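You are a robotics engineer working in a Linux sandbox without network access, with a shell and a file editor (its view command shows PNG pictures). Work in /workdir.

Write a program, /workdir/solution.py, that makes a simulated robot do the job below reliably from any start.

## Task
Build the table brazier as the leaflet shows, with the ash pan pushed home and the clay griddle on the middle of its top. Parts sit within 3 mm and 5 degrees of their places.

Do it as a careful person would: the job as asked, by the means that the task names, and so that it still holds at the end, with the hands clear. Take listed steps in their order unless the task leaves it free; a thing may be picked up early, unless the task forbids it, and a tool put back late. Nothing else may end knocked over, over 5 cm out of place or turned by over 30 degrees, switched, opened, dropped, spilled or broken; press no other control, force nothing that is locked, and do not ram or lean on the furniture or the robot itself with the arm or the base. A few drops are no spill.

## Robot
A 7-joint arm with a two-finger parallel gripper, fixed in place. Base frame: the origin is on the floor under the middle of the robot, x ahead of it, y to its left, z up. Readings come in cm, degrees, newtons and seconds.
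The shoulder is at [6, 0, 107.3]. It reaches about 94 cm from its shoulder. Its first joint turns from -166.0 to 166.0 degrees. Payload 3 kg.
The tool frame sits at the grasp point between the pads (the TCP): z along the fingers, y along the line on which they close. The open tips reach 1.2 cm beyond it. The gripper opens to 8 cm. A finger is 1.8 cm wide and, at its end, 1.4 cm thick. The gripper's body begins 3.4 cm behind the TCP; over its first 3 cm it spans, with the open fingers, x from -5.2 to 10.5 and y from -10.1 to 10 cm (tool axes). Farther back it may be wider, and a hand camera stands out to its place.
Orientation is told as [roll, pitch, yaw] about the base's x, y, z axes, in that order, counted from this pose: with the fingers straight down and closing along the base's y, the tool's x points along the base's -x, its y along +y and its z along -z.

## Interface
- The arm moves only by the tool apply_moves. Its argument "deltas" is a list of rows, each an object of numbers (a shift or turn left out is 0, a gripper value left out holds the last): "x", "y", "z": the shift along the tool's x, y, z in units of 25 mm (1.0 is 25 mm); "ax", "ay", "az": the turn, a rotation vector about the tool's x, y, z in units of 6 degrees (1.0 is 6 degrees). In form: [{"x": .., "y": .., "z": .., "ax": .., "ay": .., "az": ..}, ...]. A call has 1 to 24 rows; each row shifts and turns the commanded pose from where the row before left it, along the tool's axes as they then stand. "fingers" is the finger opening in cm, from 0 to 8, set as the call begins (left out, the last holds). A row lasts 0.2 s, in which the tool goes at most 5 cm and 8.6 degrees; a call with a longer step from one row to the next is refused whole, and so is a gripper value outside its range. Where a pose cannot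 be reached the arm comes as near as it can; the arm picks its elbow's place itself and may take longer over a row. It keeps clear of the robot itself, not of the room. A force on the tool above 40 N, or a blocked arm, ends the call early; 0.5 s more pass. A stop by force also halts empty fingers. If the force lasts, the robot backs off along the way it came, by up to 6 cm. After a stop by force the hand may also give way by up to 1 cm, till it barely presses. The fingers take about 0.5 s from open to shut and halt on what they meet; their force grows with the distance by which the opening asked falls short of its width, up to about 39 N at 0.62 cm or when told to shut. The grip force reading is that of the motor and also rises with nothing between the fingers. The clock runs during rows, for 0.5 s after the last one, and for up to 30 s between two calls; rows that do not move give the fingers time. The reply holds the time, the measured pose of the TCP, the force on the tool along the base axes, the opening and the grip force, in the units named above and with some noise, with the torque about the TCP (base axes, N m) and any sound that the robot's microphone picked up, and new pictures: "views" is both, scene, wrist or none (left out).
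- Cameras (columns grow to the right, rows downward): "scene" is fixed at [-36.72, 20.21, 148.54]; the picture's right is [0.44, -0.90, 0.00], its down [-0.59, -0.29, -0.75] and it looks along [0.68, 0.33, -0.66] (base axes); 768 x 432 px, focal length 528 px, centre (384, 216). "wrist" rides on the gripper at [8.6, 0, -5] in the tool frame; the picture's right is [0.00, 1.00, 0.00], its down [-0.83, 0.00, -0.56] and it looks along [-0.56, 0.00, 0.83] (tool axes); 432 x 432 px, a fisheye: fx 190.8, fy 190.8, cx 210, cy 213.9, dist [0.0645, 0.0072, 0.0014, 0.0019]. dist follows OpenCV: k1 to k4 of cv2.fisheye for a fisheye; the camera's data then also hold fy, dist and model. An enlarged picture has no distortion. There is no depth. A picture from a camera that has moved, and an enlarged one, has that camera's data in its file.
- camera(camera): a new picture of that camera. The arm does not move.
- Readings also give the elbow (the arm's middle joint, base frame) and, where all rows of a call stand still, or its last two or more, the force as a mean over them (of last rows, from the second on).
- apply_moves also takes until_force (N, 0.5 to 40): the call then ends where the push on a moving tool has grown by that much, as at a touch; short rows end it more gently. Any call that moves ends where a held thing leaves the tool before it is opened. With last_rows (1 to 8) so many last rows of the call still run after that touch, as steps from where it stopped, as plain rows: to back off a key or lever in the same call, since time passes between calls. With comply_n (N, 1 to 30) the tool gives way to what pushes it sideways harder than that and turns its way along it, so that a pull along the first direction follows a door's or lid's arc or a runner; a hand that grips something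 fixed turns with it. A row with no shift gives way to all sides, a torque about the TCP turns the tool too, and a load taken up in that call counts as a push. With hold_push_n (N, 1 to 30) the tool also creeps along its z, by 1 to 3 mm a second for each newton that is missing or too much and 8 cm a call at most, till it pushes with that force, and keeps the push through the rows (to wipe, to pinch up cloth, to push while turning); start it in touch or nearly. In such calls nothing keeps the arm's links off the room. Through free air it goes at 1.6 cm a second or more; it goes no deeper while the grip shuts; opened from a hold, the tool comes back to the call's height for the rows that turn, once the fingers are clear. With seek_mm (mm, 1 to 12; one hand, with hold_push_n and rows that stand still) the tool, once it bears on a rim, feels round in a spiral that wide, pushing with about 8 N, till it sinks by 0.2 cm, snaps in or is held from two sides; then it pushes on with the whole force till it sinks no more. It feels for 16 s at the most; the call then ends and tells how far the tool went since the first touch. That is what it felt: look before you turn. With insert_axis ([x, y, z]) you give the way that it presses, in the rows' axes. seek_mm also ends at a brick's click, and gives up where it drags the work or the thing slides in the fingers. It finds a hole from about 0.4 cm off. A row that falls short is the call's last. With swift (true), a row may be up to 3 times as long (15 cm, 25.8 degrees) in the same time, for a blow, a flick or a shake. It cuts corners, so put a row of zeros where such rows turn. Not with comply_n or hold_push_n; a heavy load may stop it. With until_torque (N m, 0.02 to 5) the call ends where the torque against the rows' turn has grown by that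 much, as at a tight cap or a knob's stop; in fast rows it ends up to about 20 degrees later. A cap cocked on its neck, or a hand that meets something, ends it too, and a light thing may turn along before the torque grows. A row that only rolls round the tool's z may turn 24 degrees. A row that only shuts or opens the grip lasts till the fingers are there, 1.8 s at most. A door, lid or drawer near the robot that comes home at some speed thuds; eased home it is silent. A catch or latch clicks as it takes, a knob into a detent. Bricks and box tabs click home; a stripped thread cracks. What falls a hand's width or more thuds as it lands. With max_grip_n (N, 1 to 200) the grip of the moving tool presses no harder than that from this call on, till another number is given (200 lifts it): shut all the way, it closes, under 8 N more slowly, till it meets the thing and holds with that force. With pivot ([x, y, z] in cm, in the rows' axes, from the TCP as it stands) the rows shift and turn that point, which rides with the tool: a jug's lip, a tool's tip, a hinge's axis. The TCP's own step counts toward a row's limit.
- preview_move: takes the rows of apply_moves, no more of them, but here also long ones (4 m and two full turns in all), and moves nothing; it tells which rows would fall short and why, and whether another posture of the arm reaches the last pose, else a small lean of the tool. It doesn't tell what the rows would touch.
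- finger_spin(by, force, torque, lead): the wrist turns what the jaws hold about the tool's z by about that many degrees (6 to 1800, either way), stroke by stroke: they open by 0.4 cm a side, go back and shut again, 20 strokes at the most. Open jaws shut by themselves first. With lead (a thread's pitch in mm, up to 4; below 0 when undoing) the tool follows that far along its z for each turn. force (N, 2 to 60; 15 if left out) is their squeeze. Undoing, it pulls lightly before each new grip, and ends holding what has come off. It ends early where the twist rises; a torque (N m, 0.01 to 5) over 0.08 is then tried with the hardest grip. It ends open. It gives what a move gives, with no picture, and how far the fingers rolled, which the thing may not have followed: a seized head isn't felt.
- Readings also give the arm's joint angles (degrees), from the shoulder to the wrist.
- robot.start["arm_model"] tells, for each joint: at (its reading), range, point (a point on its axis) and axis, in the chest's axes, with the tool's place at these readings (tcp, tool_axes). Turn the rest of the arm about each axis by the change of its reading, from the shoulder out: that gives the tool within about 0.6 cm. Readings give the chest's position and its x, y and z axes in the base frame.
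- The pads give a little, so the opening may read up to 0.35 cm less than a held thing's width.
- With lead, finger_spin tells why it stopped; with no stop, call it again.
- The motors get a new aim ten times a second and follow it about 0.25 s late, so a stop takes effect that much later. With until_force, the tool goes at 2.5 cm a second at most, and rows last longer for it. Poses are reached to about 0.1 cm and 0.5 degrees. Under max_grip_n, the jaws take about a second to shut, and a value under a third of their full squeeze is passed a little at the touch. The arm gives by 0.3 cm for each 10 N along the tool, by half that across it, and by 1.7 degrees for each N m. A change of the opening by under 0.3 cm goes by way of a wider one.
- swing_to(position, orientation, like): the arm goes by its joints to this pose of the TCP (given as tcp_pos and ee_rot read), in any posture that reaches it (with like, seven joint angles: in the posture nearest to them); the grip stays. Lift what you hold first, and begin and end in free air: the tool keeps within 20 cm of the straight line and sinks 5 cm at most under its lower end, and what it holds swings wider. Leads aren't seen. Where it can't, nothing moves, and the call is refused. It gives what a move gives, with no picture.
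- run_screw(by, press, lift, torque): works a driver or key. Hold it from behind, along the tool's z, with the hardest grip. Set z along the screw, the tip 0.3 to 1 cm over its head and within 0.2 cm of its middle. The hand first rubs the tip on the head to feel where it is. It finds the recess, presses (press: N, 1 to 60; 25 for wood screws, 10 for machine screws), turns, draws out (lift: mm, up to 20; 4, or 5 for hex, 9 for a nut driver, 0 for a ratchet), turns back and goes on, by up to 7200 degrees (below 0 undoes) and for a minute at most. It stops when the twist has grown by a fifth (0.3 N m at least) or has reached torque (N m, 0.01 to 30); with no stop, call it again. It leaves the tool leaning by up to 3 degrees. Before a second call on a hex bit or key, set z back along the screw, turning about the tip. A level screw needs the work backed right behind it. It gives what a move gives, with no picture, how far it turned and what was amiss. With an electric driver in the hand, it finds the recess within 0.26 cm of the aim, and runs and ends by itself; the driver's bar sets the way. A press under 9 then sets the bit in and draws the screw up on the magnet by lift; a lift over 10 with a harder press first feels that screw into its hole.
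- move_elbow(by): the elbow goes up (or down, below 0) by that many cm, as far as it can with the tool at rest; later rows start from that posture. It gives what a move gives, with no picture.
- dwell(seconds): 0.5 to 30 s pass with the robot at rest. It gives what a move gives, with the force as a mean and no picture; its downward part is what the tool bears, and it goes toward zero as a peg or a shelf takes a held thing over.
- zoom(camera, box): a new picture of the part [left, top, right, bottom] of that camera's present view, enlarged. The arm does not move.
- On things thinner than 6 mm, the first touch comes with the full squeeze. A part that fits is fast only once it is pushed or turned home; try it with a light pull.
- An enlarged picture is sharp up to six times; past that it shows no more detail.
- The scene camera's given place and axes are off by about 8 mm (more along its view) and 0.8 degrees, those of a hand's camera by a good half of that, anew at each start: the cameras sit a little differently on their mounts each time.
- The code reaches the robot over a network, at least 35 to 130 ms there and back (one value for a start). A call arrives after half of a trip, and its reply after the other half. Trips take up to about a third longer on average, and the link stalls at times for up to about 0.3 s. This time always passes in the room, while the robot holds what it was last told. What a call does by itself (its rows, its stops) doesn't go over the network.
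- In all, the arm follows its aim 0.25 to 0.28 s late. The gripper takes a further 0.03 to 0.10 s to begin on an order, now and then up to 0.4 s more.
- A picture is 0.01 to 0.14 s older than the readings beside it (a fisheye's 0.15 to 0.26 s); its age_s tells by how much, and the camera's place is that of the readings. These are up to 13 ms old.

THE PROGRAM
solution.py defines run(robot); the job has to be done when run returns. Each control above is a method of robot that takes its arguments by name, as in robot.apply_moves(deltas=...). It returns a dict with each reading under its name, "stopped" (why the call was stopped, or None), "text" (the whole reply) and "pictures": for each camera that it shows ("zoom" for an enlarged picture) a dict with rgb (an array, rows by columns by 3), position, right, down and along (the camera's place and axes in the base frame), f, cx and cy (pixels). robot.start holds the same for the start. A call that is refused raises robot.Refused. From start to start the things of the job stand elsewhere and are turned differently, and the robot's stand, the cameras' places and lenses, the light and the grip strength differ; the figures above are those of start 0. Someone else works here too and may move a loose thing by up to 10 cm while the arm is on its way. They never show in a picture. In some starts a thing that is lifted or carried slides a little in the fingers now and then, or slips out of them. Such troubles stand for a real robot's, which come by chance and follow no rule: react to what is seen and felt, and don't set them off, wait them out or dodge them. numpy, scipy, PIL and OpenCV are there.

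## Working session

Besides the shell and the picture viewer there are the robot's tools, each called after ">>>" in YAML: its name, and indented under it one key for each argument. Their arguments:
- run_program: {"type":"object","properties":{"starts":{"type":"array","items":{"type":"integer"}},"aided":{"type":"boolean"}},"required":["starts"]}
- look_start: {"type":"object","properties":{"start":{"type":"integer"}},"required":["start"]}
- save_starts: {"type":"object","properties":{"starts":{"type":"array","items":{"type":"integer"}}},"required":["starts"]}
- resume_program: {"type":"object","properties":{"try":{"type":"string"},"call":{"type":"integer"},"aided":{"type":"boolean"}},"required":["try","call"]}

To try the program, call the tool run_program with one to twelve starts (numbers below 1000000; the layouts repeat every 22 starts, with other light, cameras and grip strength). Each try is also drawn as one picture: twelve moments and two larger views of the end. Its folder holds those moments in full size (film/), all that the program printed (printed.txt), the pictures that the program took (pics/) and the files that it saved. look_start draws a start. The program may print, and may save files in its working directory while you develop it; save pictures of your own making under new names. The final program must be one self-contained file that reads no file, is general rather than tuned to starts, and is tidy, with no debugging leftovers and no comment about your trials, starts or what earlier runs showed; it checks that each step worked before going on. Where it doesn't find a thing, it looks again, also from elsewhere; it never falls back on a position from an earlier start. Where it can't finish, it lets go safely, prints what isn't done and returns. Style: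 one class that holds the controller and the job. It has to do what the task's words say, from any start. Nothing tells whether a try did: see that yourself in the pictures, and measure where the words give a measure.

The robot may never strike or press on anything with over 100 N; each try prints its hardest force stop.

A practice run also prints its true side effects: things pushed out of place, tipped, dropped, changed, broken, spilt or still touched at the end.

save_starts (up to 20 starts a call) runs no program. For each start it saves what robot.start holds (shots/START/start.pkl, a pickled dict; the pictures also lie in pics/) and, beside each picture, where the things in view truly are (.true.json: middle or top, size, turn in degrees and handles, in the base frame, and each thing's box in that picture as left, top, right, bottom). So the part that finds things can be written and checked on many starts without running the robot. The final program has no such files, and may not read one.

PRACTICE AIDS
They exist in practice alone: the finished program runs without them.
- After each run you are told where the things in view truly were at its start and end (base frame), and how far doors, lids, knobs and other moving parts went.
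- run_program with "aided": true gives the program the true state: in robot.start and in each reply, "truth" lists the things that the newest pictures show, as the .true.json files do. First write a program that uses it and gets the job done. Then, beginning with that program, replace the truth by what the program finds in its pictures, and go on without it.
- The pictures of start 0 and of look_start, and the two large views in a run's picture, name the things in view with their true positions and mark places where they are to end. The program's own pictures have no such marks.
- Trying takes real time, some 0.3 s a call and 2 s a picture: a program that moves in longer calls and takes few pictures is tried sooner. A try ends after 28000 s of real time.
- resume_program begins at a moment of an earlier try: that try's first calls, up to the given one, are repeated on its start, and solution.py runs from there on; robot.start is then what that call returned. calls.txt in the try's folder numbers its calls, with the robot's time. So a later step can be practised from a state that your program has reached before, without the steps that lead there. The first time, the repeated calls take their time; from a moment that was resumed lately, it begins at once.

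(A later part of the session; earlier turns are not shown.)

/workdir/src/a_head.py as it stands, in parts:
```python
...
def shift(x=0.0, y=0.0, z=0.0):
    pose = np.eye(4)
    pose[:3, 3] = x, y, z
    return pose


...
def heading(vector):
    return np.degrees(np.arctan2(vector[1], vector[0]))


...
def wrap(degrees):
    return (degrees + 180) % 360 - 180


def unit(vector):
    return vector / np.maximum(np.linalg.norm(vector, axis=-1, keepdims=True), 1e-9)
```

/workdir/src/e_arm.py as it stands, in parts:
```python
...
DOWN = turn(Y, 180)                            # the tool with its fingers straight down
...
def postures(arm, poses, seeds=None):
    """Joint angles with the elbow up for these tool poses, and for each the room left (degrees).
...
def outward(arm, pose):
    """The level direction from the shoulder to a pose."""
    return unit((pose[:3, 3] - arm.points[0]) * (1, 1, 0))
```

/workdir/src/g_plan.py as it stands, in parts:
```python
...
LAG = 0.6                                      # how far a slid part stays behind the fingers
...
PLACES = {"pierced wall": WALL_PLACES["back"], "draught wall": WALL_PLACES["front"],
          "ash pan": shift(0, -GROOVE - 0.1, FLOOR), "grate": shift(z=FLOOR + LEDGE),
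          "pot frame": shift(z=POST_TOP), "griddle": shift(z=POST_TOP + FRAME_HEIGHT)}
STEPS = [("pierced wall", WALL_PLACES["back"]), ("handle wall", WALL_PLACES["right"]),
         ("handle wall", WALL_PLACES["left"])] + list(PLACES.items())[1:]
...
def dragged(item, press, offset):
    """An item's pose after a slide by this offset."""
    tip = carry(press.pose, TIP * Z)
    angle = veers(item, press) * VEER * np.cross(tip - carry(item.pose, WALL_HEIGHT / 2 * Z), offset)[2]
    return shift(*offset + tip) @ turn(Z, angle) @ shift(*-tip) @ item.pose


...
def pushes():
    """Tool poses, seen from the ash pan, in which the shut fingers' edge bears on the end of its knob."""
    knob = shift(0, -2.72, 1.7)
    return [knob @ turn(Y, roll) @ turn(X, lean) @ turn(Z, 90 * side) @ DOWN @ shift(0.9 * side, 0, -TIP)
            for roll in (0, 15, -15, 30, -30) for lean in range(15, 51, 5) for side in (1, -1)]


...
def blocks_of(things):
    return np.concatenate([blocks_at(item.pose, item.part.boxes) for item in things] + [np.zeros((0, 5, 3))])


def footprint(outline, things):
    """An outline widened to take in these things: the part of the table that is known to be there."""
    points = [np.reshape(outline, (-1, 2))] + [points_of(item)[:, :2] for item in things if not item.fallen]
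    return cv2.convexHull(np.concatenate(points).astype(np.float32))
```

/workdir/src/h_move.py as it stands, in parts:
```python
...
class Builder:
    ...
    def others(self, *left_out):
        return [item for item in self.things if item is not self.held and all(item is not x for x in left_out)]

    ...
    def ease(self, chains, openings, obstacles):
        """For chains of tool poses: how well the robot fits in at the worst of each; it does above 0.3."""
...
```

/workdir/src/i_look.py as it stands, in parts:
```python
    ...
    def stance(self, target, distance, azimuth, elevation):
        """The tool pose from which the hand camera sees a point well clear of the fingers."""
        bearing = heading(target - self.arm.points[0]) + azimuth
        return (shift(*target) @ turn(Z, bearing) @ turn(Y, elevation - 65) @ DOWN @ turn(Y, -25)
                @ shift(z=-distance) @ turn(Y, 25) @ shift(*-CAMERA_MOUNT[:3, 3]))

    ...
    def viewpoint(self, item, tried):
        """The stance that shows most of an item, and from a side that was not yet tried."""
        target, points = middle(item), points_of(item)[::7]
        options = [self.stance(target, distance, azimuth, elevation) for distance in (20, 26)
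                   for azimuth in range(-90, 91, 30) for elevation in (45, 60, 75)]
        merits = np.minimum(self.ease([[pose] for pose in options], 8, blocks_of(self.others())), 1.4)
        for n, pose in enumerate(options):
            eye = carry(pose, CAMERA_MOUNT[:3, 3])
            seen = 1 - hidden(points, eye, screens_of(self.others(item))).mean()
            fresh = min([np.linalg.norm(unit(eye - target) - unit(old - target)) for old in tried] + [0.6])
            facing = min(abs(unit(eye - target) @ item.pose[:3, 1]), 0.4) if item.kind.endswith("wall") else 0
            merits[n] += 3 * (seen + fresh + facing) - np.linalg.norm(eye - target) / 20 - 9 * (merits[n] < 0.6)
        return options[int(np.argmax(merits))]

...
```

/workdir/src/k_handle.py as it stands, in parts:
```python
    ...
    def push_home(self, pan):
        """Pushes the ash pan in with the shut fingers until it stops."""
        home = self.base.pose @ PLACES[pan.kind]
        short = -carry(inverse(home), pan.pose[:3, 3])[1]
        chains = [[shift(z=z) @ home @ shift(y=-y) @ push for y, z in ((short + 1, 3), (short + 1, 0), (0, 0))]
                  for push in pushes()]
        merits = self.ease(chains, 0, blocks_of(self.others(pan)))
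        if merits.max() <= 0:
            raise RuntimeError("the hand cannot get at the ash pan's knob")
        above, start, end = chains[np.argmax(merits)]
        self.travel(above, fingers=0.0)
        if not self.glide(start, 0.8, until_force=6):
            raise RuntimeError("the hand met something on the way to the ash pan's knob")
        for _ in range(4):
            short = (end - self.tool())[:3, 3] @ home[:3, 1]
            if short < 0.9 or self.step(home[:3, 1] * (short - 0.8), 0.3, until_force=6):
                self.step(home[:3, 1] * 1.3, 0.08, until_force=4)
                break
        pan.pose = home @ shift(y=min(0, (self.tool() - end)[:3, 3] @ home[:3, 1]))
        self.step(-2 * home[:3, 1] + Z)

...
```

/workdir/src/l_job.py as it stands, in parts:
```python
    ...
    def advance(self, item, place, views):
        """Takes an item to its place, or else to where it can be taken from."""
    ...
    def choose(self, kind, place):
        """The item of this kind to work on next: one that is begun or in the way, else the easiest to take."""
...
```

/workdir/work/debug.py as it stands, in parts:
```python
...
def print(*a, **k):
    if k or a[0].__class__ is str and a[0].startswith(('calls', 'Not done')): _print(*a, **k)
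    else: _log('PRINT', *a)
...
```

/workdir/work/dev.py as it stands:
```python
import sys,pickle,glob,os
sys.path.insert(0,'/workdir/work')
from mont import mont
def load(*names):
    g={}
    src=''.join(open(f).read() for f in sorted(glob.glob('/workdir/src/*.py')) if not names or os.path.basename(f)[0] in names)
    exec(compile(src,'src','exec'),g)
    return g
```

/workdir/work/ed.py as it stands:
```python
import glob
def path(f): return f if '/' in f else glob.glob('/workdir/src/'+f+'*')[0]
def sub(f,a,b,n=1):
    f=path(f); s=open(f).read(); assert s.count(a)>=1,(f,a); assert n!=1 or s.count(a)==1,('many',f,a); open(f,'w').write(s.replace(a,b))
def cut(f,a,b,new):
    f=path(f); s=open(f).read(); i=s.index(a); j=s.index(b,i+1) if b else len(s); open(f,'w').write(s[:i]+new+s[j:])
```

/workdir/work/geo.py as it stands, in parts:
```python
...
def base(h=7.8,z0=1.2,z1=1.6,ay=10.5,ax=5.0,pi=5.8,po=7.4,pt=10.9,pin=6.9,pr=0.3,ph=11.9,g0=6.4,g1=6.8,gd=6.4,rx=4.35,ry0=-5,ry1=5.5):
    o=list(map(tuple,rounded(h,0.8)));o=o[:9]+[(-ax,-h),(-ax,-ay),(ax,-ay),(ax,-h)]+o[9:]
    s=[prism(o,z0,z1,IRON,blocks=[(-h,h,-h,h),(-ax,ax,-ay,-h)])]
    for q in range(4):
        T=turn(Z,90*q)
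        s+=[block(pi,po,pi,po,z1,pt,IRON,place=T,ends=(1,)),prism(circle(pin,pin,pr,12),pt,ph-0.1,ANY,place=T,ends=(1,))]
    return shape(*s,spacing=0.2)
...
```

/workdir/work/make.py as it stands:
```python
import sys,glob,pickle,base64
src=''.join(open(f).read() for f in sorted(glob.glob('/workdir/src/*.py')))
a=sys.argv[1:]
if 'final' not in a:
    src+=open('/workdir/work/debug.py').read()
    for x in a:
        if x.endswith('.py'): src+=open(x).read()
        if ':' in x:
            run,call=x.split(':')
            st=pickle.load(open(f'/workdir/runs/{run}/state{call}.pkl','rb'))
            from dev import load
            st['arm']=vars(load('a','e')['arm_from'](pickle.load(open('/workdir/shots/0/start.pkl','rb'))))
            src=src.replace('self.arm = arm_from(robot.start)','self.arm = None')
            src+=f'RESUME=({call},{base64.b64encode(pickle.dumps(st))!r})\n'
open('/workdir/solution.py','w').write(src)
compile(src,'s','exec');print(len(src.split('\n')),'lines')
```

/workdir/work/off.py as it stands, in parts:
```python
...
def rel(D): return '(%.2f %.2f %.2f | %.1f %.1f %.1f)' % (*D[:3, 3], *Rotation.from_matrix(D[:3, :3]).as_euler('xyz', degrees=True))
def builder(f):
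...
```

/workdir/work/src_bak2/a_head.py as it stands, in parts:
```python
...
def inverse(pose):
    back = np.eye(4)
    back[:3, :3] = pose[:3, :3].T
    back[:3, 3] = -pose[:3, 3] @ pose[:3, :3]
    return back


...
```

```bash
cd /workdir/work && cat > e43.py <<'EOF'
from off import *
seen=set()
for run in sorted(glob.glob('../runs/08[345]_*')):
    n=int(run.split('start')[1])%22
    f=sorted(glob.glob(run+'/d*_re_ash_pan.pkl'))
    if n in seen or len(f)<3 or n not in (10,11,20,21,0,2,15,18): continue
    b,views=builder(f[-1]); 
    if len(b.done)!=4: continue
    seen.add(n)
    pan=[t for t in b.things if t.kind=='ash pan'][0]
    home = b.base.pose @ PLACES[pan.kind]; short=5.3
    print('%2d r%.0f rel%4.0f '%(n,np.linalg.norm(b.base.pose[:2,3]-(6,0)), wrap(heading(b.base.pose[:3,1])-heading(b.base.pose[:2,3]-(6,0)))))
    opts=[(roll,lean,side) for roll in (0,15,-15,30,-30) for lean in range(15,51,5) for side in (1,-1)]
    chains = [[shift(z=z) @ home @ shift(y=-y) @ push for y, z in ((short + 1, 3), (short + 1, 0), (0, 0))] for push in pushes()]
    m=b.ease(chains, 0, blocks_of(b.others(pan)))
    for k in np.argsort(-m)[:7]:
        j,s=postures(b.arm,chains[k])
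        print('    %.2f'%m[k],opts[k],np.degrees(j[0]).round().astype(int).tolist(),np.degrees(j[2]).round().astype(int).tolist(),s.round())
EOF
python3 e43.py; grep -h -A3 "re_ash_pan" ../runs/087_start{597,599,601,603}/log.txt | grep "fingers': 0.0" | cut -c1-190
```

```text
10 r48 rel  17 
    0.79 (15, 25, 1) [18, 3, 0, 163, 98, 24, -118] [23, 16, 1, 151, 104, 23, -120] [11. 15. 23.]
    0.66 (15, 30, 1) [16, 4, 0, 163, 106, 27, -128] [20, 16, 1, 152, 113, 26, -130] [11. 14. 22.]
    0.52 (15, 35, 1) [13, 4, 0, 164, 113, 31, -137] [18, 16, 1, 153, 120, 30, -139] [10. 13. 21.]
    0.39 (30, 30, 1) [7, 6, 0, 162, 86, 41, -112] [13, 17, 0, 151, 94, 39, -113] [12. 15. 23.]
    0.37 (15, 40, 1) [10, 5, 0, 165, 118, 36, -144] [16, 16, 1, 154, 125, 36, -146] [ 9. 12. 20.]
    0.35 (30, 25, 1) [8, 6, 0, 161, 79, 39, -105] [14, 17, 0, 150, 86, 37, -105] [13. 16. 24.]
    0.29 (15, 20, 1) [20, 3, 0, 163, 87, 21, -107] [24, 15, 0, 151, 93, 20, -108] [11. 15. 23.]
11 r53 rel  31 
    1.12 (0, 15, -1) [54, 10, -1, 154, 71, 10, 74] [9, 27, 27, 148, -53, -1, -184] [20. 24. 19.]
    0.84 (15, 15, -1) [45, 11, -1, 151, 51, 28, 88] [-22, 44, 55, 143, -45, 21, -198] [23. 25. 11.]
    0.79 (15, 25, 1) [42, 11, 0, 151, 71, 30, -111] [49, 21, 0, 142, 78, 28, -111] [23. 25. 32.]
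    0.79 (0, 35, 1) [44, 11, 1, 153, 110, 26, -153] [50, 21, 1, 143, 119, 24, -155] [21. 24. 31.]
    0.74 (0, 20, -1) [52, 11, 0, 153, 88, 12, 57] [12, 29, 21, 145, -70, -8, -170] [21. 25. 12.]
    0.66 (15, 30, 1) [40, 11, 0, 152, 79, 32, -120] [47, 21, 0, 142, 87, 30, -120] [22. 25. 32.]
    0.62 (0, 40, -1) [41, 11, 1, 154, 113, 32, 22] [47, 21, 1, 144, 122, 30, 20] [20. 23. 30.]
15 r53 rel  15 
    0.79 (15, 25, 1) [23, 8, 0, 156, 98, 22, -114] [26, 20, 1, 144, 101, 21, -113] [18. 21. 30.]
    0.66 (15, 30, 1) [21, 8, 0, 156, 108, 25, -124] [24, 20, 1, 145, 112, 24, -125] [18. 21. 29.]
    0.52 (15, 35, 1) [18, 8, 1, 157, 116, 29, -133] [22, 20, 1, 145, 120, 28, -134] [17. 20. 29.]
    0.37 (15, 40, 1) [16, 9, 1, 158, 122, 34, -141] [20, 20, 1, 147, 127, 33, -142] [16. 18. 27.]
    0.29 (15, 20, 1) [24, 8, 0, 156, 86, 20, -101] [27, 19, 0, 145, 89, 19, -101] [18. 21. 29.]
    0.29 (-30, 20, 1) [23, 8, 1, 157, -129, 24, 99] [25, 19, 1, 145, -124, 25, 97] [17. 14. 22.]
    0.25 (0, 15, -1) [3, 12, 3, 162, -57, -10, -161] [12, 22, 3, 153, -40, -10, -170] [10.  3. 10.]
18 r62 rel  27 
    1.12 (0, 15, -1) [6, 25, 38, 146, -39, 5, -193] [23, 33, 27, 135, -37, 5, -189] [16. 22. 20.]
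    0.83 (15, 15, -1) [-19, 42, 59, 140, -38, 24, -199] [-1, 46, 49, 130, -33, 21, -199] [10. 11. 10.]
    0.79 (15, 25, 1) [52, 18, 0, 140, 71, 28, -101] [56, 28, 1, 129, 73, 26, -98] [34. 37. 45.]
    0.74 (0, 20, -1) [3, 28, 37, 146, -51, 0, -185] [20, 35, 26, 135, -48, -1, -182] [20. 15. 19.]
    0.66 (15, 30, 1) [51, 19, 0, 140, 81, 30, -111] [55, 28, 1, 129, 84, 28, -108] [34. 36. 45.]
    0.57 (0, 25, 1) [59, 19, 1, 140, 93, 12, -121] [21, 35, 33, 141, 6, -10, -50] [32.  7. 10.]
    0.54 (30, 25, 1) [45, 22, 0, 135, 61, 45, -91] [50, 31, 0, 125, 64, 43, -89] [39. 41. 49.]
20 r57 rel -11 
    0.84 (-15, 15, -1) [58, 11, 0, 151, -73, 18, -99] [56, 23, 0, 139, -72, 18, -101] [23. 26. 35.]
    0.55 (0, 15, -1) [82, 13, -17, 161, 10, -8, -169] [70, 24, -11, 149, -5, -7, -160] [12.  7. 13.]
    0.54 (-30, 25, 1) [68, 13, 0, 150, -88, 35, 98] [65, 24, -1, 138, -90, 34, 96] [21. 15. 23.]
    0.52 (-15, 20, -1) [58, 12, 0, 151, -89, 18, -84] [56, 23, -1, 139, -88, 17, -87] [23. 27. 35.]
    0.33 (-30, 30, 1) [68, 13, 0, 151, -97, 37, 106] [64, 24, 0, 139, -100, 36, 105] [13.  7. 14.]
    0.29 (-15, 20, 1) [58, 12, 0, 151, -89, 18, 96] [57, 23, -1, 139, -88, 17, 93] [23. 14. 26.]
    0.29 (-30, 20, 1) [67, 13, 0, 149, -78, 35, 89] [65, 24, -1, 137, -80, 34, 88] [25. 24. 31.]
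21 r60 rel  22 
    1.12 (0, 15, -1) [15, 21, 33, 151, -40, 1, -185] [33, 29, 21, 140, -38, 1, -182] [21. 16. 21.]
    0.84 (15, 15, -1) [-16, 38, 59, 146, -38, 18, -194] [3, 42, 47, 136, -32, 15, -195] [15. 16. 14.]
    0.79 (15, 25, 1) [58, 15, 0, 145, 80, 25, -104] [62, 26, 1, 134, 82, 24, -101] [29. 32. 40.]
    0.66 (15, 30, 1) [57, 16, 0, 145, 90, 27, -114] [61, 26, 1, 134, 93, 25, -112] [29. 32. 40.]
    0.52 (15, 20, -1) [-19, 41, 58, 148, -45, 13, -191] [0, 45, 48, 138, -40, 10, -190] [18. 20. 19.]
    0.52 (15, 35, 1) [55, 16, 0, 145, 99, 30, -123] [60, 26, 1, 134, 103, 28, -122] [29. 31. 40.]
    0.50 (0, 20, -1) [17, 23, 26, 149, -60, -6, -170] [34, 31, 17, 140, -51, -6, -171] [14.  6. 14.]
 0 r58 rel  18 
    0.89 (0, 15, -1) [27, 17, 25, 155, -45, -3, -175] [44, 26, 15, 144, -39, -3, -175] [17. 11. 17.]
    0.84 (15, 15, -1) [-12, 34, 58, 152, -39, 12, -189] [9, 39, 46, 141, -32, 10, -190] [20. 22. 19.]
    0.79 (15, 25, 1) [65, 13, 0, 148, 89, 23, -107] [68, 24, 1, 137, 90, 22, -105] [26. 29. 37.]
    0.66 (15, 30, 1) [64, 14, 0, 148, 99, 25, -118] [67, 24, 1, 137, 102, 24, -116] [26. 28. 37.]
    0.52 (15, 20, -1) [-13, 36, 55, 153, -47, 6, -184] [7, 41, 44, 142, -42, 4, -183] [21. 22. 24.]
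    0.52 (15, 35, 1) [62, 14, 1, 149, 108, 29, -127] [65, 24, 2, 137, 112, 27, -127] [25. 28. 37.]
    0.37 (15, 40, 1) [60, 14, 1, 150, 115, 33, -135] [63, 24, 2, 138, 119, 31, -135] [24. 27. 36.]
 2 r55 rel  24 
    0.98 (0, 15, -1) [4, 18, 36, 157, -51, -2, -181] [28, 26, 20, 146, -49, -3, -177] [17. 12. 17.]
    0.84 (15, 15, -1) [-28, 38, 63, 152, -45, 19, -194] [-6, 40, 50, 143, -39, 14, -193] [15. 16. 16.]
    0.79 (15, 25, 1) [54, 12, 0, 151, 81, 26, -109] [59, 22, 0, 140, 85, 25, -109] [23. 26. 34.]
    0.66 (15, 30, 1) [52, 12, 0, 151, 90, 29, -119] [58, 22, 1, 140, 95, 27, -119] [23. 26. 34.]
    0.52 (15, 20, -1) [-29, 40, 61, 154, -47, 13, -194] [-9, 43, 49, 144, -47, 9, -189] [15. 19. 20.]
    0.52 (15, 35, 1) [50, 12, 0, 151, 98, 32, -128] [56, 22, 1, 141, 104, 30, -128] [23. 25. 33.]
    0.37 (15, 40, 1) [48, 13, 1, 152, 104, 36, -135] [54, 23, 1, 142, 110, 34, -136] [22. 25. 32.]
   #165 t354.3 apply4 {'fingers': 0.0} (33.69 -14.44 1.59 | 0.2 -0.1 73.0) F [0.23, 0.24, -0.04] T [0.04, -0.02, 0.0] w 1.39 31.8 q   
   #184 t396.8 apply18 {'fingers': 0.0} (0.24 -17.28 7.19 | 16.5 -24.4 83.0) F [0.9, 0.1, -0.6] T [-0.03, 0.01, -0.04] w 0.0 24.8 q [16, 12, 44, 155, 88, 17, -113]  
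   #154 t295.1 apply4 {'fingers': 0.0} (36.89 -11.58 1.69 | -0.1 6.9 98.7) F [0.04, -0.12, 0.07] T [0.1, -0.1, -0.03] w 1.39 31.1 q   
   #174 t337.9 apply18 {'fingers': 0.0} (0.24 -17.28 7.27 | 16.2 -23.9 83.6) F [-0.8, 1.2, 0.0] T [0.0, 0.02, -0.01] w 0.0 23.8 q [-10, 9, 32, 156, 95, 18, -114]  
   #168 t321.7 apply4 {'fingers': 0.0} (34.81 -12.34 2.08 | 0.1 7.0 88.4) F [0.05, 0.05, 0.17] T [0.02, 0.01, 0.01] w 1.38 35.3 q   
   #186 t355.9 apply16 {'fingers': 0.0} (0.34 -17.32 7.28 | 16.4 -24.2 83.2) F [0.3, -0.2, 0.8] T [0.0, 0.0, 0.0] w 0.01 27.2 q [16, 8, 32, 158, 76, 24, -113]  
   #153 t307.8 apply4 {'fingers': 0.0} (35.93 -10.72 1.65 | -0.1 0.0 99.5) F [-0.27, -0.09, -0.01] T [0.0, 0.04, 0.01] w 1.35 31.0 q   
   #171 t346.6 apply18 {'fingers': 0.0} (0.05 -17.39 7.21 | 16.3 -24.0 83.3) F [-0.2, 0.1, -0.1] T [-0.02, 0.06, -0.01] w 0.0 24.7 q [41, 9, 20, 156, 89, 21, -112]  
```

```bash
cd /workdir/work && cat > p4.py <<'EOF'
from ed import *
sub('k','''        above, start, end = chains[np.argmax(merits)]
''','''        elbow_swings = np.abs(postures(self.arm, chains)[0][:, 2]).reshape(len(chains), -1).max(1)
        above, start, end = chains[np.argmax(merits - elbow_swings - 9 * (merits <= 0))]
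''')
sub('i','''        options = [self.stance(target, distance, azimuth, elevation) for distance in (20, 26)
                   for azimuth in range(-90, 91, 30) for elevation in (45, 60, 75)]
        merits = np.minimum(self.ease([[pose] for pose in options], 8, blocks_of(self.others())), 1.4)
''','''        for distances, elevations in ((20, 26), (45, 60, 75)), ((28, 34, 42), (35, 50)):
            options = [self.stance(target, *stance) for stance in product(distances, range(-90, 91, 30), elevations)]
            merits = np.minimum(self.ease([[pose] for pose in options], 8, blocks_of(self.others())), 1.4)
            if merits.max() > 0.6:
                break
''')
EOF
python3 p4.py; cat e25.py; cat ../src/j_plan.py; grep -n "def presses" -A34 ../src/g_plan.py
```

```text
from off import *
# e25.py RUN/stateN.pkl : what the planner would do
for f in sys.argv[1:]:
    b,views=builder('/workdir/runs/'+f); B=inverse(b.base.pose); log=[]
    if not views: put(b,b.base.pose@shift(0,0,25)@DOWN)
    kind,place=STEPS[len(b.done)]; b.ground=footprint(b.ground,b.things)
    it=b.choose(kind,place); print(f,[(rel(B@t.pose),t is it) for t in b.things if t.kind==kind])
    class Stop(Exception): pass
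    def take(item,grip,views):
        log.append('TAKE %s open %.1f scoop %.0f short %.1f cost %.2f merit %.1f'%(rel(grip.carried@DOWN),grip.opening,gap(grip.pose,grip.carried)[1],grip.short,grip.cost,b.holds(item,[item.pose],[grip])[0,0]))
        if hasattr(grip,"place"): raise Stop
    def slide(item,press,off,views): log.append('SLIDE %s %s at %s'%((B[:3,:3]@off).round(1),'shove'*(press.way is not None),rel(B@press.pose@DOWN))); item.pose=dragged(item,press,off-unit(off)*LAG*(press.way is None))
    def put_down(pose): log.append('PUT '+rel(B@pose)); it.pose=pose; it.fallen=True
    b.take,b.slide,b.put_down=take,slide,put_down; t=time.time()
    try:
        for _ in range(3): b.advance(it,place,[])
    except Stop: pass
    except RuntimeError as e: log.append(str(e))
    print('   %.0fs'%(time.time()-t),*log,flush=True)
    # ------------------------------------------------------------ planning

    def holds(self, item, poses, grips):
        """For each pose of an item and each grip, how well the hand comes to it. What was tried before counts less."""
        chains = [[pose @ last for last in (grip.scoop + grip.rise)[-1:]] + approach(grip, pose)
                  for pose in poses for grip in grips]
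        obstacles = blocks_of(self.others(item))
        merits = self.ease(chains, [grip.opening for grip in grips] * len(poses), obstacles)
        for attempt in self.attempts:
            merits -= 0.55 * np.array([np.abs((chain[-1] - attempt) * (5, 5, 5, 1)).max() < 0.8 for chain in chains])
        tall = blocks_of([other for other in self.others(item) if other.kind != "rack"])
        for n, (pose, grip) in enumerate(product(poses, grips)):
            if merits[n] > 0 and grip.scoop:
                raised = blocks_at(pose @ grip.scoop[-1] @ inverse(grip.carried), item.part.boxes)
                merits[n] = min(merits[n], 1 + 3 * clearance(raised, tall))
            elif merits[n] > 0 and grip.feel and abs(pose[2, 1]) < 0.998:      # it lies level once nothing props it up
                merits[n] = min(merits[n], clearance(blocks_at(pose, item.part.boxes), obstacles) - 0.5)
        return merits.reshape(len(poses), len(grips))

    def fittings(self, item, places):
        """The grips on an item, each with one of these places and how well it brings the item there."""
        grips = [Record(**vars(grip), place=place @ twin)
                 for grip in grips_for(item) for place in places for twin in SYMMETRY[item.kind]]
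        chains = np.array([way_home(item.kind, self.base.pose @ grip.place, grip.short) @ grip.carried
                           for grip in grips])
        _, firsts, alike = np.unique(chains.round(3), axis=0, return_index=True, return_inverse=True)
        merits = self.ease(chains[firsts], [grips[n].release for n in firsts], blocks_of(self.others(item)))
        for grip, merit in zip(grips, merits[alike.ravel()]):
            grip.merit = merit
        return grips

    def best_grip(self, item, grips, need):
        """The best of these grips among those that reach the item where it is, or None."""
        ranked = [(min(merit, grip.merit) + (merit + grip.merit) / 10 - grip.cost
                   - gap(item.pose, self.base.pose @ grip.place)[1] / 900, grip)
                  for grip, merit in zip(grips, self.holds(item, [item.pose], grips)[0]) if merit > need]
        return max(ranked, key=lambda option: option[0])[1] if ranked else None

    def borne(self, item, pose):
        """Would the table, or the rack or the base if the item rests on that, bear it in this pose?"""
        centre = carry(pose @ inverse(item.pose), middle(item))
        if lowest(blocks_at(pose, item.part.boxes)) > self.level() + 0.6:
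            if self.on_base(item):
                return np.abs(carry(inverse(self.base.pose), centre)[:2]).max() < 6
            return any(np.all(np.abs(carry(inverse(rack.pose), centre)[:2]) < (5.8, 4.6 if lies_flat(item) else 9))
                       for rack in self.things if rack.kind == "rack")
        if item.kind == "handle wall" and pose[2, 1] < -0.5:
            centre = min(centre, carry(pose, (0, HANDLE_OUT, HANDLE_UP)), key=self.table.pose[:3, 1].dot)
        depth = carry(inverse(self.table.pose), centre)[1]
        return depth > 2 and (cv2.pointPolygonTest(self.ground, tuple(centre[:2]), True) > 3
                              or item.fallen and depth < 12 and abs(carry(inverse(self.base.pose), centre)[0]) < 42)

    def free(self, item, poses, margin):
        """Those of the poses in which an item is borne and clear of all else."""
        obstacles = blocks_of(self.others(item))
        return [pose for pose in poses
                if self.borne(item, pose) and clearance(blocks_at(pose, item.part.boxes), obstacles) > margin]

    def slide_for(self, item, grips, need, leans):
        """The shortest slide that brings an item within reach of one of the grips: a press and a shift, or None."""
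        if leans:
            ways = [sign * unit(np.cross(item.pose[:3, 1], Z)) for sign in (1, -1)]
            presses = [shove for way in ways for shove in shoves_for(item, way)]
        else:
            ways = [self.base.pose[:3, :3] @ turn(Z, angle)[:3, 0] for angle in range(0, 360, 15)]
            presses = presses_for(item, outward(self.arm, item.pose), heading(self.base.pose[:3, 0]))
        for press, merit in zip(presses, self.holds(item, [np.eye(4)], presses)[0]):
            press.merit = min(merit, 1) - press.cost if merit > need else -9
        presses = sorted((press for press in presses if press.merit > -9), key=lambda press: -press.merit)
        grips = list({np.array([grip.pose] + grip.rise).tobytes(): grip for grip in grips}.values())
        for kind in dict.fromkeys(veers(item, press) for press in presses):
            alike = [press for press in presses if veers(item, press) == kind]
            slide = self.slide_by(item, alike[:80], ways, grips, need)
            if slide:
                return slide
        return None

    def slide_by(self, item, presses, ways, grips, need):
        """The best slide along one of these ways, by one of these presses, all of which move the item alike."""
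        obstacles, leans = blocks_of(self.others(item)), presses[0].way is not None
        margin, best = min(0.8, clearance(blocks_of([item]), obstacles)) - 0.2, (-9, None)
        costs = np.array([grip.cost for grip in grips]) - min(grip.cost for grip in grips)
        for length in np.arange(2, 5.1, 0.5) if leans else np.arange(2, 27, 2):
            poses = [dragged(item, presses[0], length * way) for way in ways]
            kept = [bool(self.free(item, [pose], margin - 0.2 * leans)) for pose in poses]
            ways, poses = list(compress(ways, kept)), list(compress(poses, kept))
            if not ways or best[0] > 1.2 - length / 20:
                break
            merits = self.holds(item, poses, grips)
            merits = np.where(merits > need, np.minimum(merits, 1.2) - costs / 2, -9).max(1)
            for n in np.argsort(-merits)[:4]:
                if merits[n] - length / 20 > best[0] + 0.01:
                    fitting = [press for press in presses if press.way is None or press.way is ways[n]]
                    offset = (length + LAG * (not leans)) * ways[n]
                    chains = [[shift(*part * offset) @ press.pose for part in (1, 0.66, 0.33)] for press in fitting]
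                    usable = np.flatnonzero(self.ease(chains, 0, obstacles) > need)
                    if len(usable):
                        best = merits[n] - length / 20, (fitting[usable[0]], offset)
        return best[1]

    def resting_places(self, item):
        """Poses in which an item can be put down. A wall is laid on its handle, also on the rack or at the edge."""
        spots = [self.base.pose @ shift(x, y) for x in range(-40, 51, 3) for y in range(-20, 31, 3)]
        rest, margin = RESTS[item.kind][0][0], 1.2
        if item.kind == "handle wall":
            spots += [self.table.pose @ shift(x, 2.2) for x in range(-40, 41, 4)]
            spots += [rack.pose @ shift(x, y, RACK_TOP + 0.1) for rack in self.things if rack.kind == "rack"
                      for x, y in product((-3, 0, 3), repeat=2)]
            rest, margin = ON_HANDLE, 0.05
        shoulder = self.arm.points[0]
        spots = [spot for spot in spots if spot[0, 3] > 10 and np.linalg.norm(spot[:2, 3] - shoulder[:2]) > 32]
        return self.free(item, [spot @ turn(Z, yaw) @ rest for spot in spots for yaw in range(0, 360, 30)], margin)

    def stopover_for(self, item, grips, need):
        """A grip and a pose at which to put an item down, so that one of these grips reaches it; or None."""
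        firsts = lifts_for(item)
        firsts = [grip for grip, merit in zip(firsts, self.holds(item, [item.pose], firsts)[0]) if merit > need]
        poses = self.resting_places(item) if firsts else []
        poses.sort(key=lambda pose: np.linalg.norm(pose[:2, 3] - item.pose[:2, 3]) + gap(pose, item.pose)[1] / 20)
        best = None
        for batch in (poses[n:n + 30] for n in range(0, len(poses), 30)):
            for pose, later in zip(batch, self.holds(item, batch, grips).max(1)):
                if later > (best[0] if best else need):
                    merits = self.holds(item, [pose], firsts)[0]
                    n = np.argmax(np.minimum(merits, 1) - [grip.cost / 2 for grip in firsts] - 9 * (merits < need))
                    if min(later, merits[n]) > (best[0] if best else need):
                        best = min(later, merits[n]), firsts[n], pose
            if best and best[0] > 0.9:
                break
        return best and best[1:]

162:def presses_for(item, away, facing):
163-    """Tool poses in which the shut fingers bear on a part, to slide it. `away` points from the robot."""
164-    solid = blocks_of([item])
165-    if item.kind == "ash pan":
166-        spots, solid = [(carry(item.pose, (0, y, 0.1)), Z) for y in (6, 8.5)], blocks_at(item.pose, PAN_SIDES)
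167-    elif item.kind == "handle wall" and item.pose[2, 1] > 0:
168-        spots = [(carry(item.pose, (0, HANDLE_OUT, HANDLE_UP)) + 0.2 * Z, None)]
169-        spots += [(carry(item.pose, (x, SHEET, z)), item.pose[:3, 1]) for x, z in ((0, 4.2), (-3.6, 4.8), (3.6, 4.8))]
170-    elif item.kind == "grate":
171-        rim = [(*spot, 0.4) for spot in fourfold([(5.6, 0), (5.6, 2.8), (5.2, 5.2), (2.8, 5.6)])]
172-        spots = [(carry(item.pose, 0.4 * Z) - 4.8 * away, Z), (carry(item.pose, 3 * Z), None)]
173-        spots += [(spot, Z) for spot in sorted(carry(item.pose, rim), key=away.dot)[:4]]
174-    else:
175-        up = np.sign(item.pose[2, 1])
176-        spots = [(carry(item.pose, (x, up * SHEET, 5.3)), up * item.pose[:3, 1]) for x in (0, -2.5, 2.5)]
177-    corners = np.array([(x, y, TIP) for x in (-0.9, 0.9) for y in (-1.4, 1.4)])
178-    presses = []
179-    for (number, (spot, normal)), yaw, (tilt, roll) in product(enumerate(spots), range(0, 360, 15), LEANS):
180-        pose = turn(Z, facing + yaw) @ DOWN @ turn(Y, tilt) @ turn(X, roll)
181-        tips = carry(pose, corners)
182-        depth = tips @ (Z if normal is None else normal)
183-        touching = tips[depth < depth.min() + 0.05]
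184-        along = normal is None and np.ptp(touching @ item.pose[:3, 2 if lies(item) else 1]) < 0.9
185-        pose[:3, 3] = spot - touching.mean(0)
186-        if along:      # an edge of the fingers that runs along a handle may slip off it
187-            pose[:3, 3] += 0.3 * unit(touching.mean(0) - tips.mean(0))
188-        if clearance(blocks_at(shift(z=0.5) @ pose, hand_boxes(0)), solid) > 0.3:
189-            presses.append(bearing(pose, 0.3 * min(number, 1) + 0.4 * along + (abs(tilt) + 2 * abs(roll)) / 90))
190-    return presses
191-
192-
193-def bearing(pose, cost, way=None):
194-    """A pose of the shut fingers to slide a part from: on it, or beside it if they are to push it this way."""
195-    return Record(pose=pose, way=way, run_in=0, feel=0, scoop=[], rise=[], opening=0, cost=cost)
196-
```

```bash
cd /workdir/work && grep -n "^LEANS" -A1 ../src/*.py; cat > e44.py <<'EOF'
from off import *
b,views=builder('../runs/087_start594/d051*pkl'); B=inverse(b.base.pose)
kind,place=STEPS[len(b.done)]; it=b.choose(kind,place); p0=it.pose.copy(); out=outward(b.arm,p0)
print('ground',b.ground.reshape(-1,2).round().tolist())
class Stop(Exception): pass
for back in (0,1,2,3,4,6):
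    it.pose=shift(*-back*out)@p0; log=[]; b.attempts=[]; b.ground=footprint(b.ground,b.things)
    vp=b.viewpoint(it,[])
    def take(item,grip,views): log.append('TAKE'); raise Stop
    def slide(item,press,off,views): log.append('SLIDE %s at %s m%.2f'%((B[:3,:3]@off).round(1),rel(B@press.pose@DOWN),b.ease([[press.pose]],0,blocks_of(b.others(item)))[0])); item.pose=dragged(item,press,off-unit(off)*LAG*(press.way is None))
    b.take,b.slide=take,slide; t=time.time(); r=np.linalg.norm(it.pose[:2,3]-(6,0))
    try:
        for _ in range(3): b.advance(it,place,[])
    except Stop: pass
    except RuntimeError as e: log.append(str(e))
    print('r%.1f'%r,'view %.2f'%b.ease([[vp]],8,blocks_of(b.others()))[0],'%.0fs'%(time.time()-t),*log,flush=True)
EOF
python3 e44.py
```

```text
../src/g_plan.py:13:LEANS = [(sign * tilt, 0) for tilt in (5, 10, 20, 30, 37, 44) for sign in (1, -1)] + [(0, 0), (0, -15), (0, 15)]
../src/g_plan.py-14-SCOOPS = ((0, 1.4), (0, 2.6), (15, 3), (30, 5))      # angle and opening
ground [[65.0, 54.0], [65.0, 76.0], [64.0, 76.0], [64.0, 77.0], [64.0, 77.0], [48.0, 91.0], [47.0, 91.0], [29.0, 91.0], [22.0, 91.0], [8.0, 91.0], [6.0, 91.0], [6.0, 91.0], [-7.0, 75.0], [-7.0, 75.0], [-7.0, 75.0], [-7.0, 73.0], [-7.0, 65.0], [-7.0, 61.0], [-7.0, 60.0], [-6.0, 48.0], [-5.0, 48.0], [-5.0, 47.0], [-5.0, 47.0], [-5.0, 47.0], [-5.0, 47.0], [-5.0, 46.0], [-5.0, 46.0], [-5.0, 46.0], [-5.0, 45.0], [-5.0, 45.0], [-5.0, 45.0], [-4.0, 45.0], [-4.0, 44.0], [-4.0, 44.0], [-4.0, 44.0], [-4.0, 44.0], [-4.0, 44.0], [-3.0, 43.0], [-3.0, 43.0], [-3.0, 43.0], [-3.0, 43.0], [-3.0, 42.0], [-2.0, 42.0], [-2.0, 42.0], [-2.0, 42.0], [-2.0, 42.0], [-1.0, 42.0], [-1.0, 42.0], [-1.0, 41.0], [-1.0, 41.0], [-0.0, 41.0], [-0.0, 41.0], [0.0, 41.0], [1.0, 41.0], [1.0, 41.0], [1.0, 41.0], [1.0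, 41.0], [2.0, 41.0], [2.0, 41.0], [2.0, 41.0], [3.0, 41.0], [61.0, 39.0], [61.0, 39.0], [65.0, 41.0], [65.0, 41.0]]
r96.7 view 1.50 11s the hand cannot get at the grate
r95.7 view 1.50 11s the hand cannot get at the grate
r94.7 view 1.50 11s the hand cannot get at the grate
r93.7 view 1.50 10s SLIDE [ -3.3 -12.2   0. ] at (27.59 19.66 1.99 | 0.0 37.0 -105.0) m0.56 SLIDE [-4.  -2.3 -0. ] at (26.17 8.55 1.68 | 0.0 -0.0 45.0) m0.99 TAKE
r92.7 view 1.50 3s SLIDE [  5.8 -21.8   0. ] at (32.42 17.12 1.99 | -0.0 37.0 -120.0) m0.99 TAKE
r90.7 view 1.44 3s SLIDE [-7.5 -7.5  0. ] at (26.02 17.10 1.99 | 0.0 37.0 -75.0) m0.99 TAKE
```

```bash
cd /workdir/work && python3 make.py; awk 'length>120{print FILENAME": "FNR}' ../src/*
```

```text
2367 lines
```

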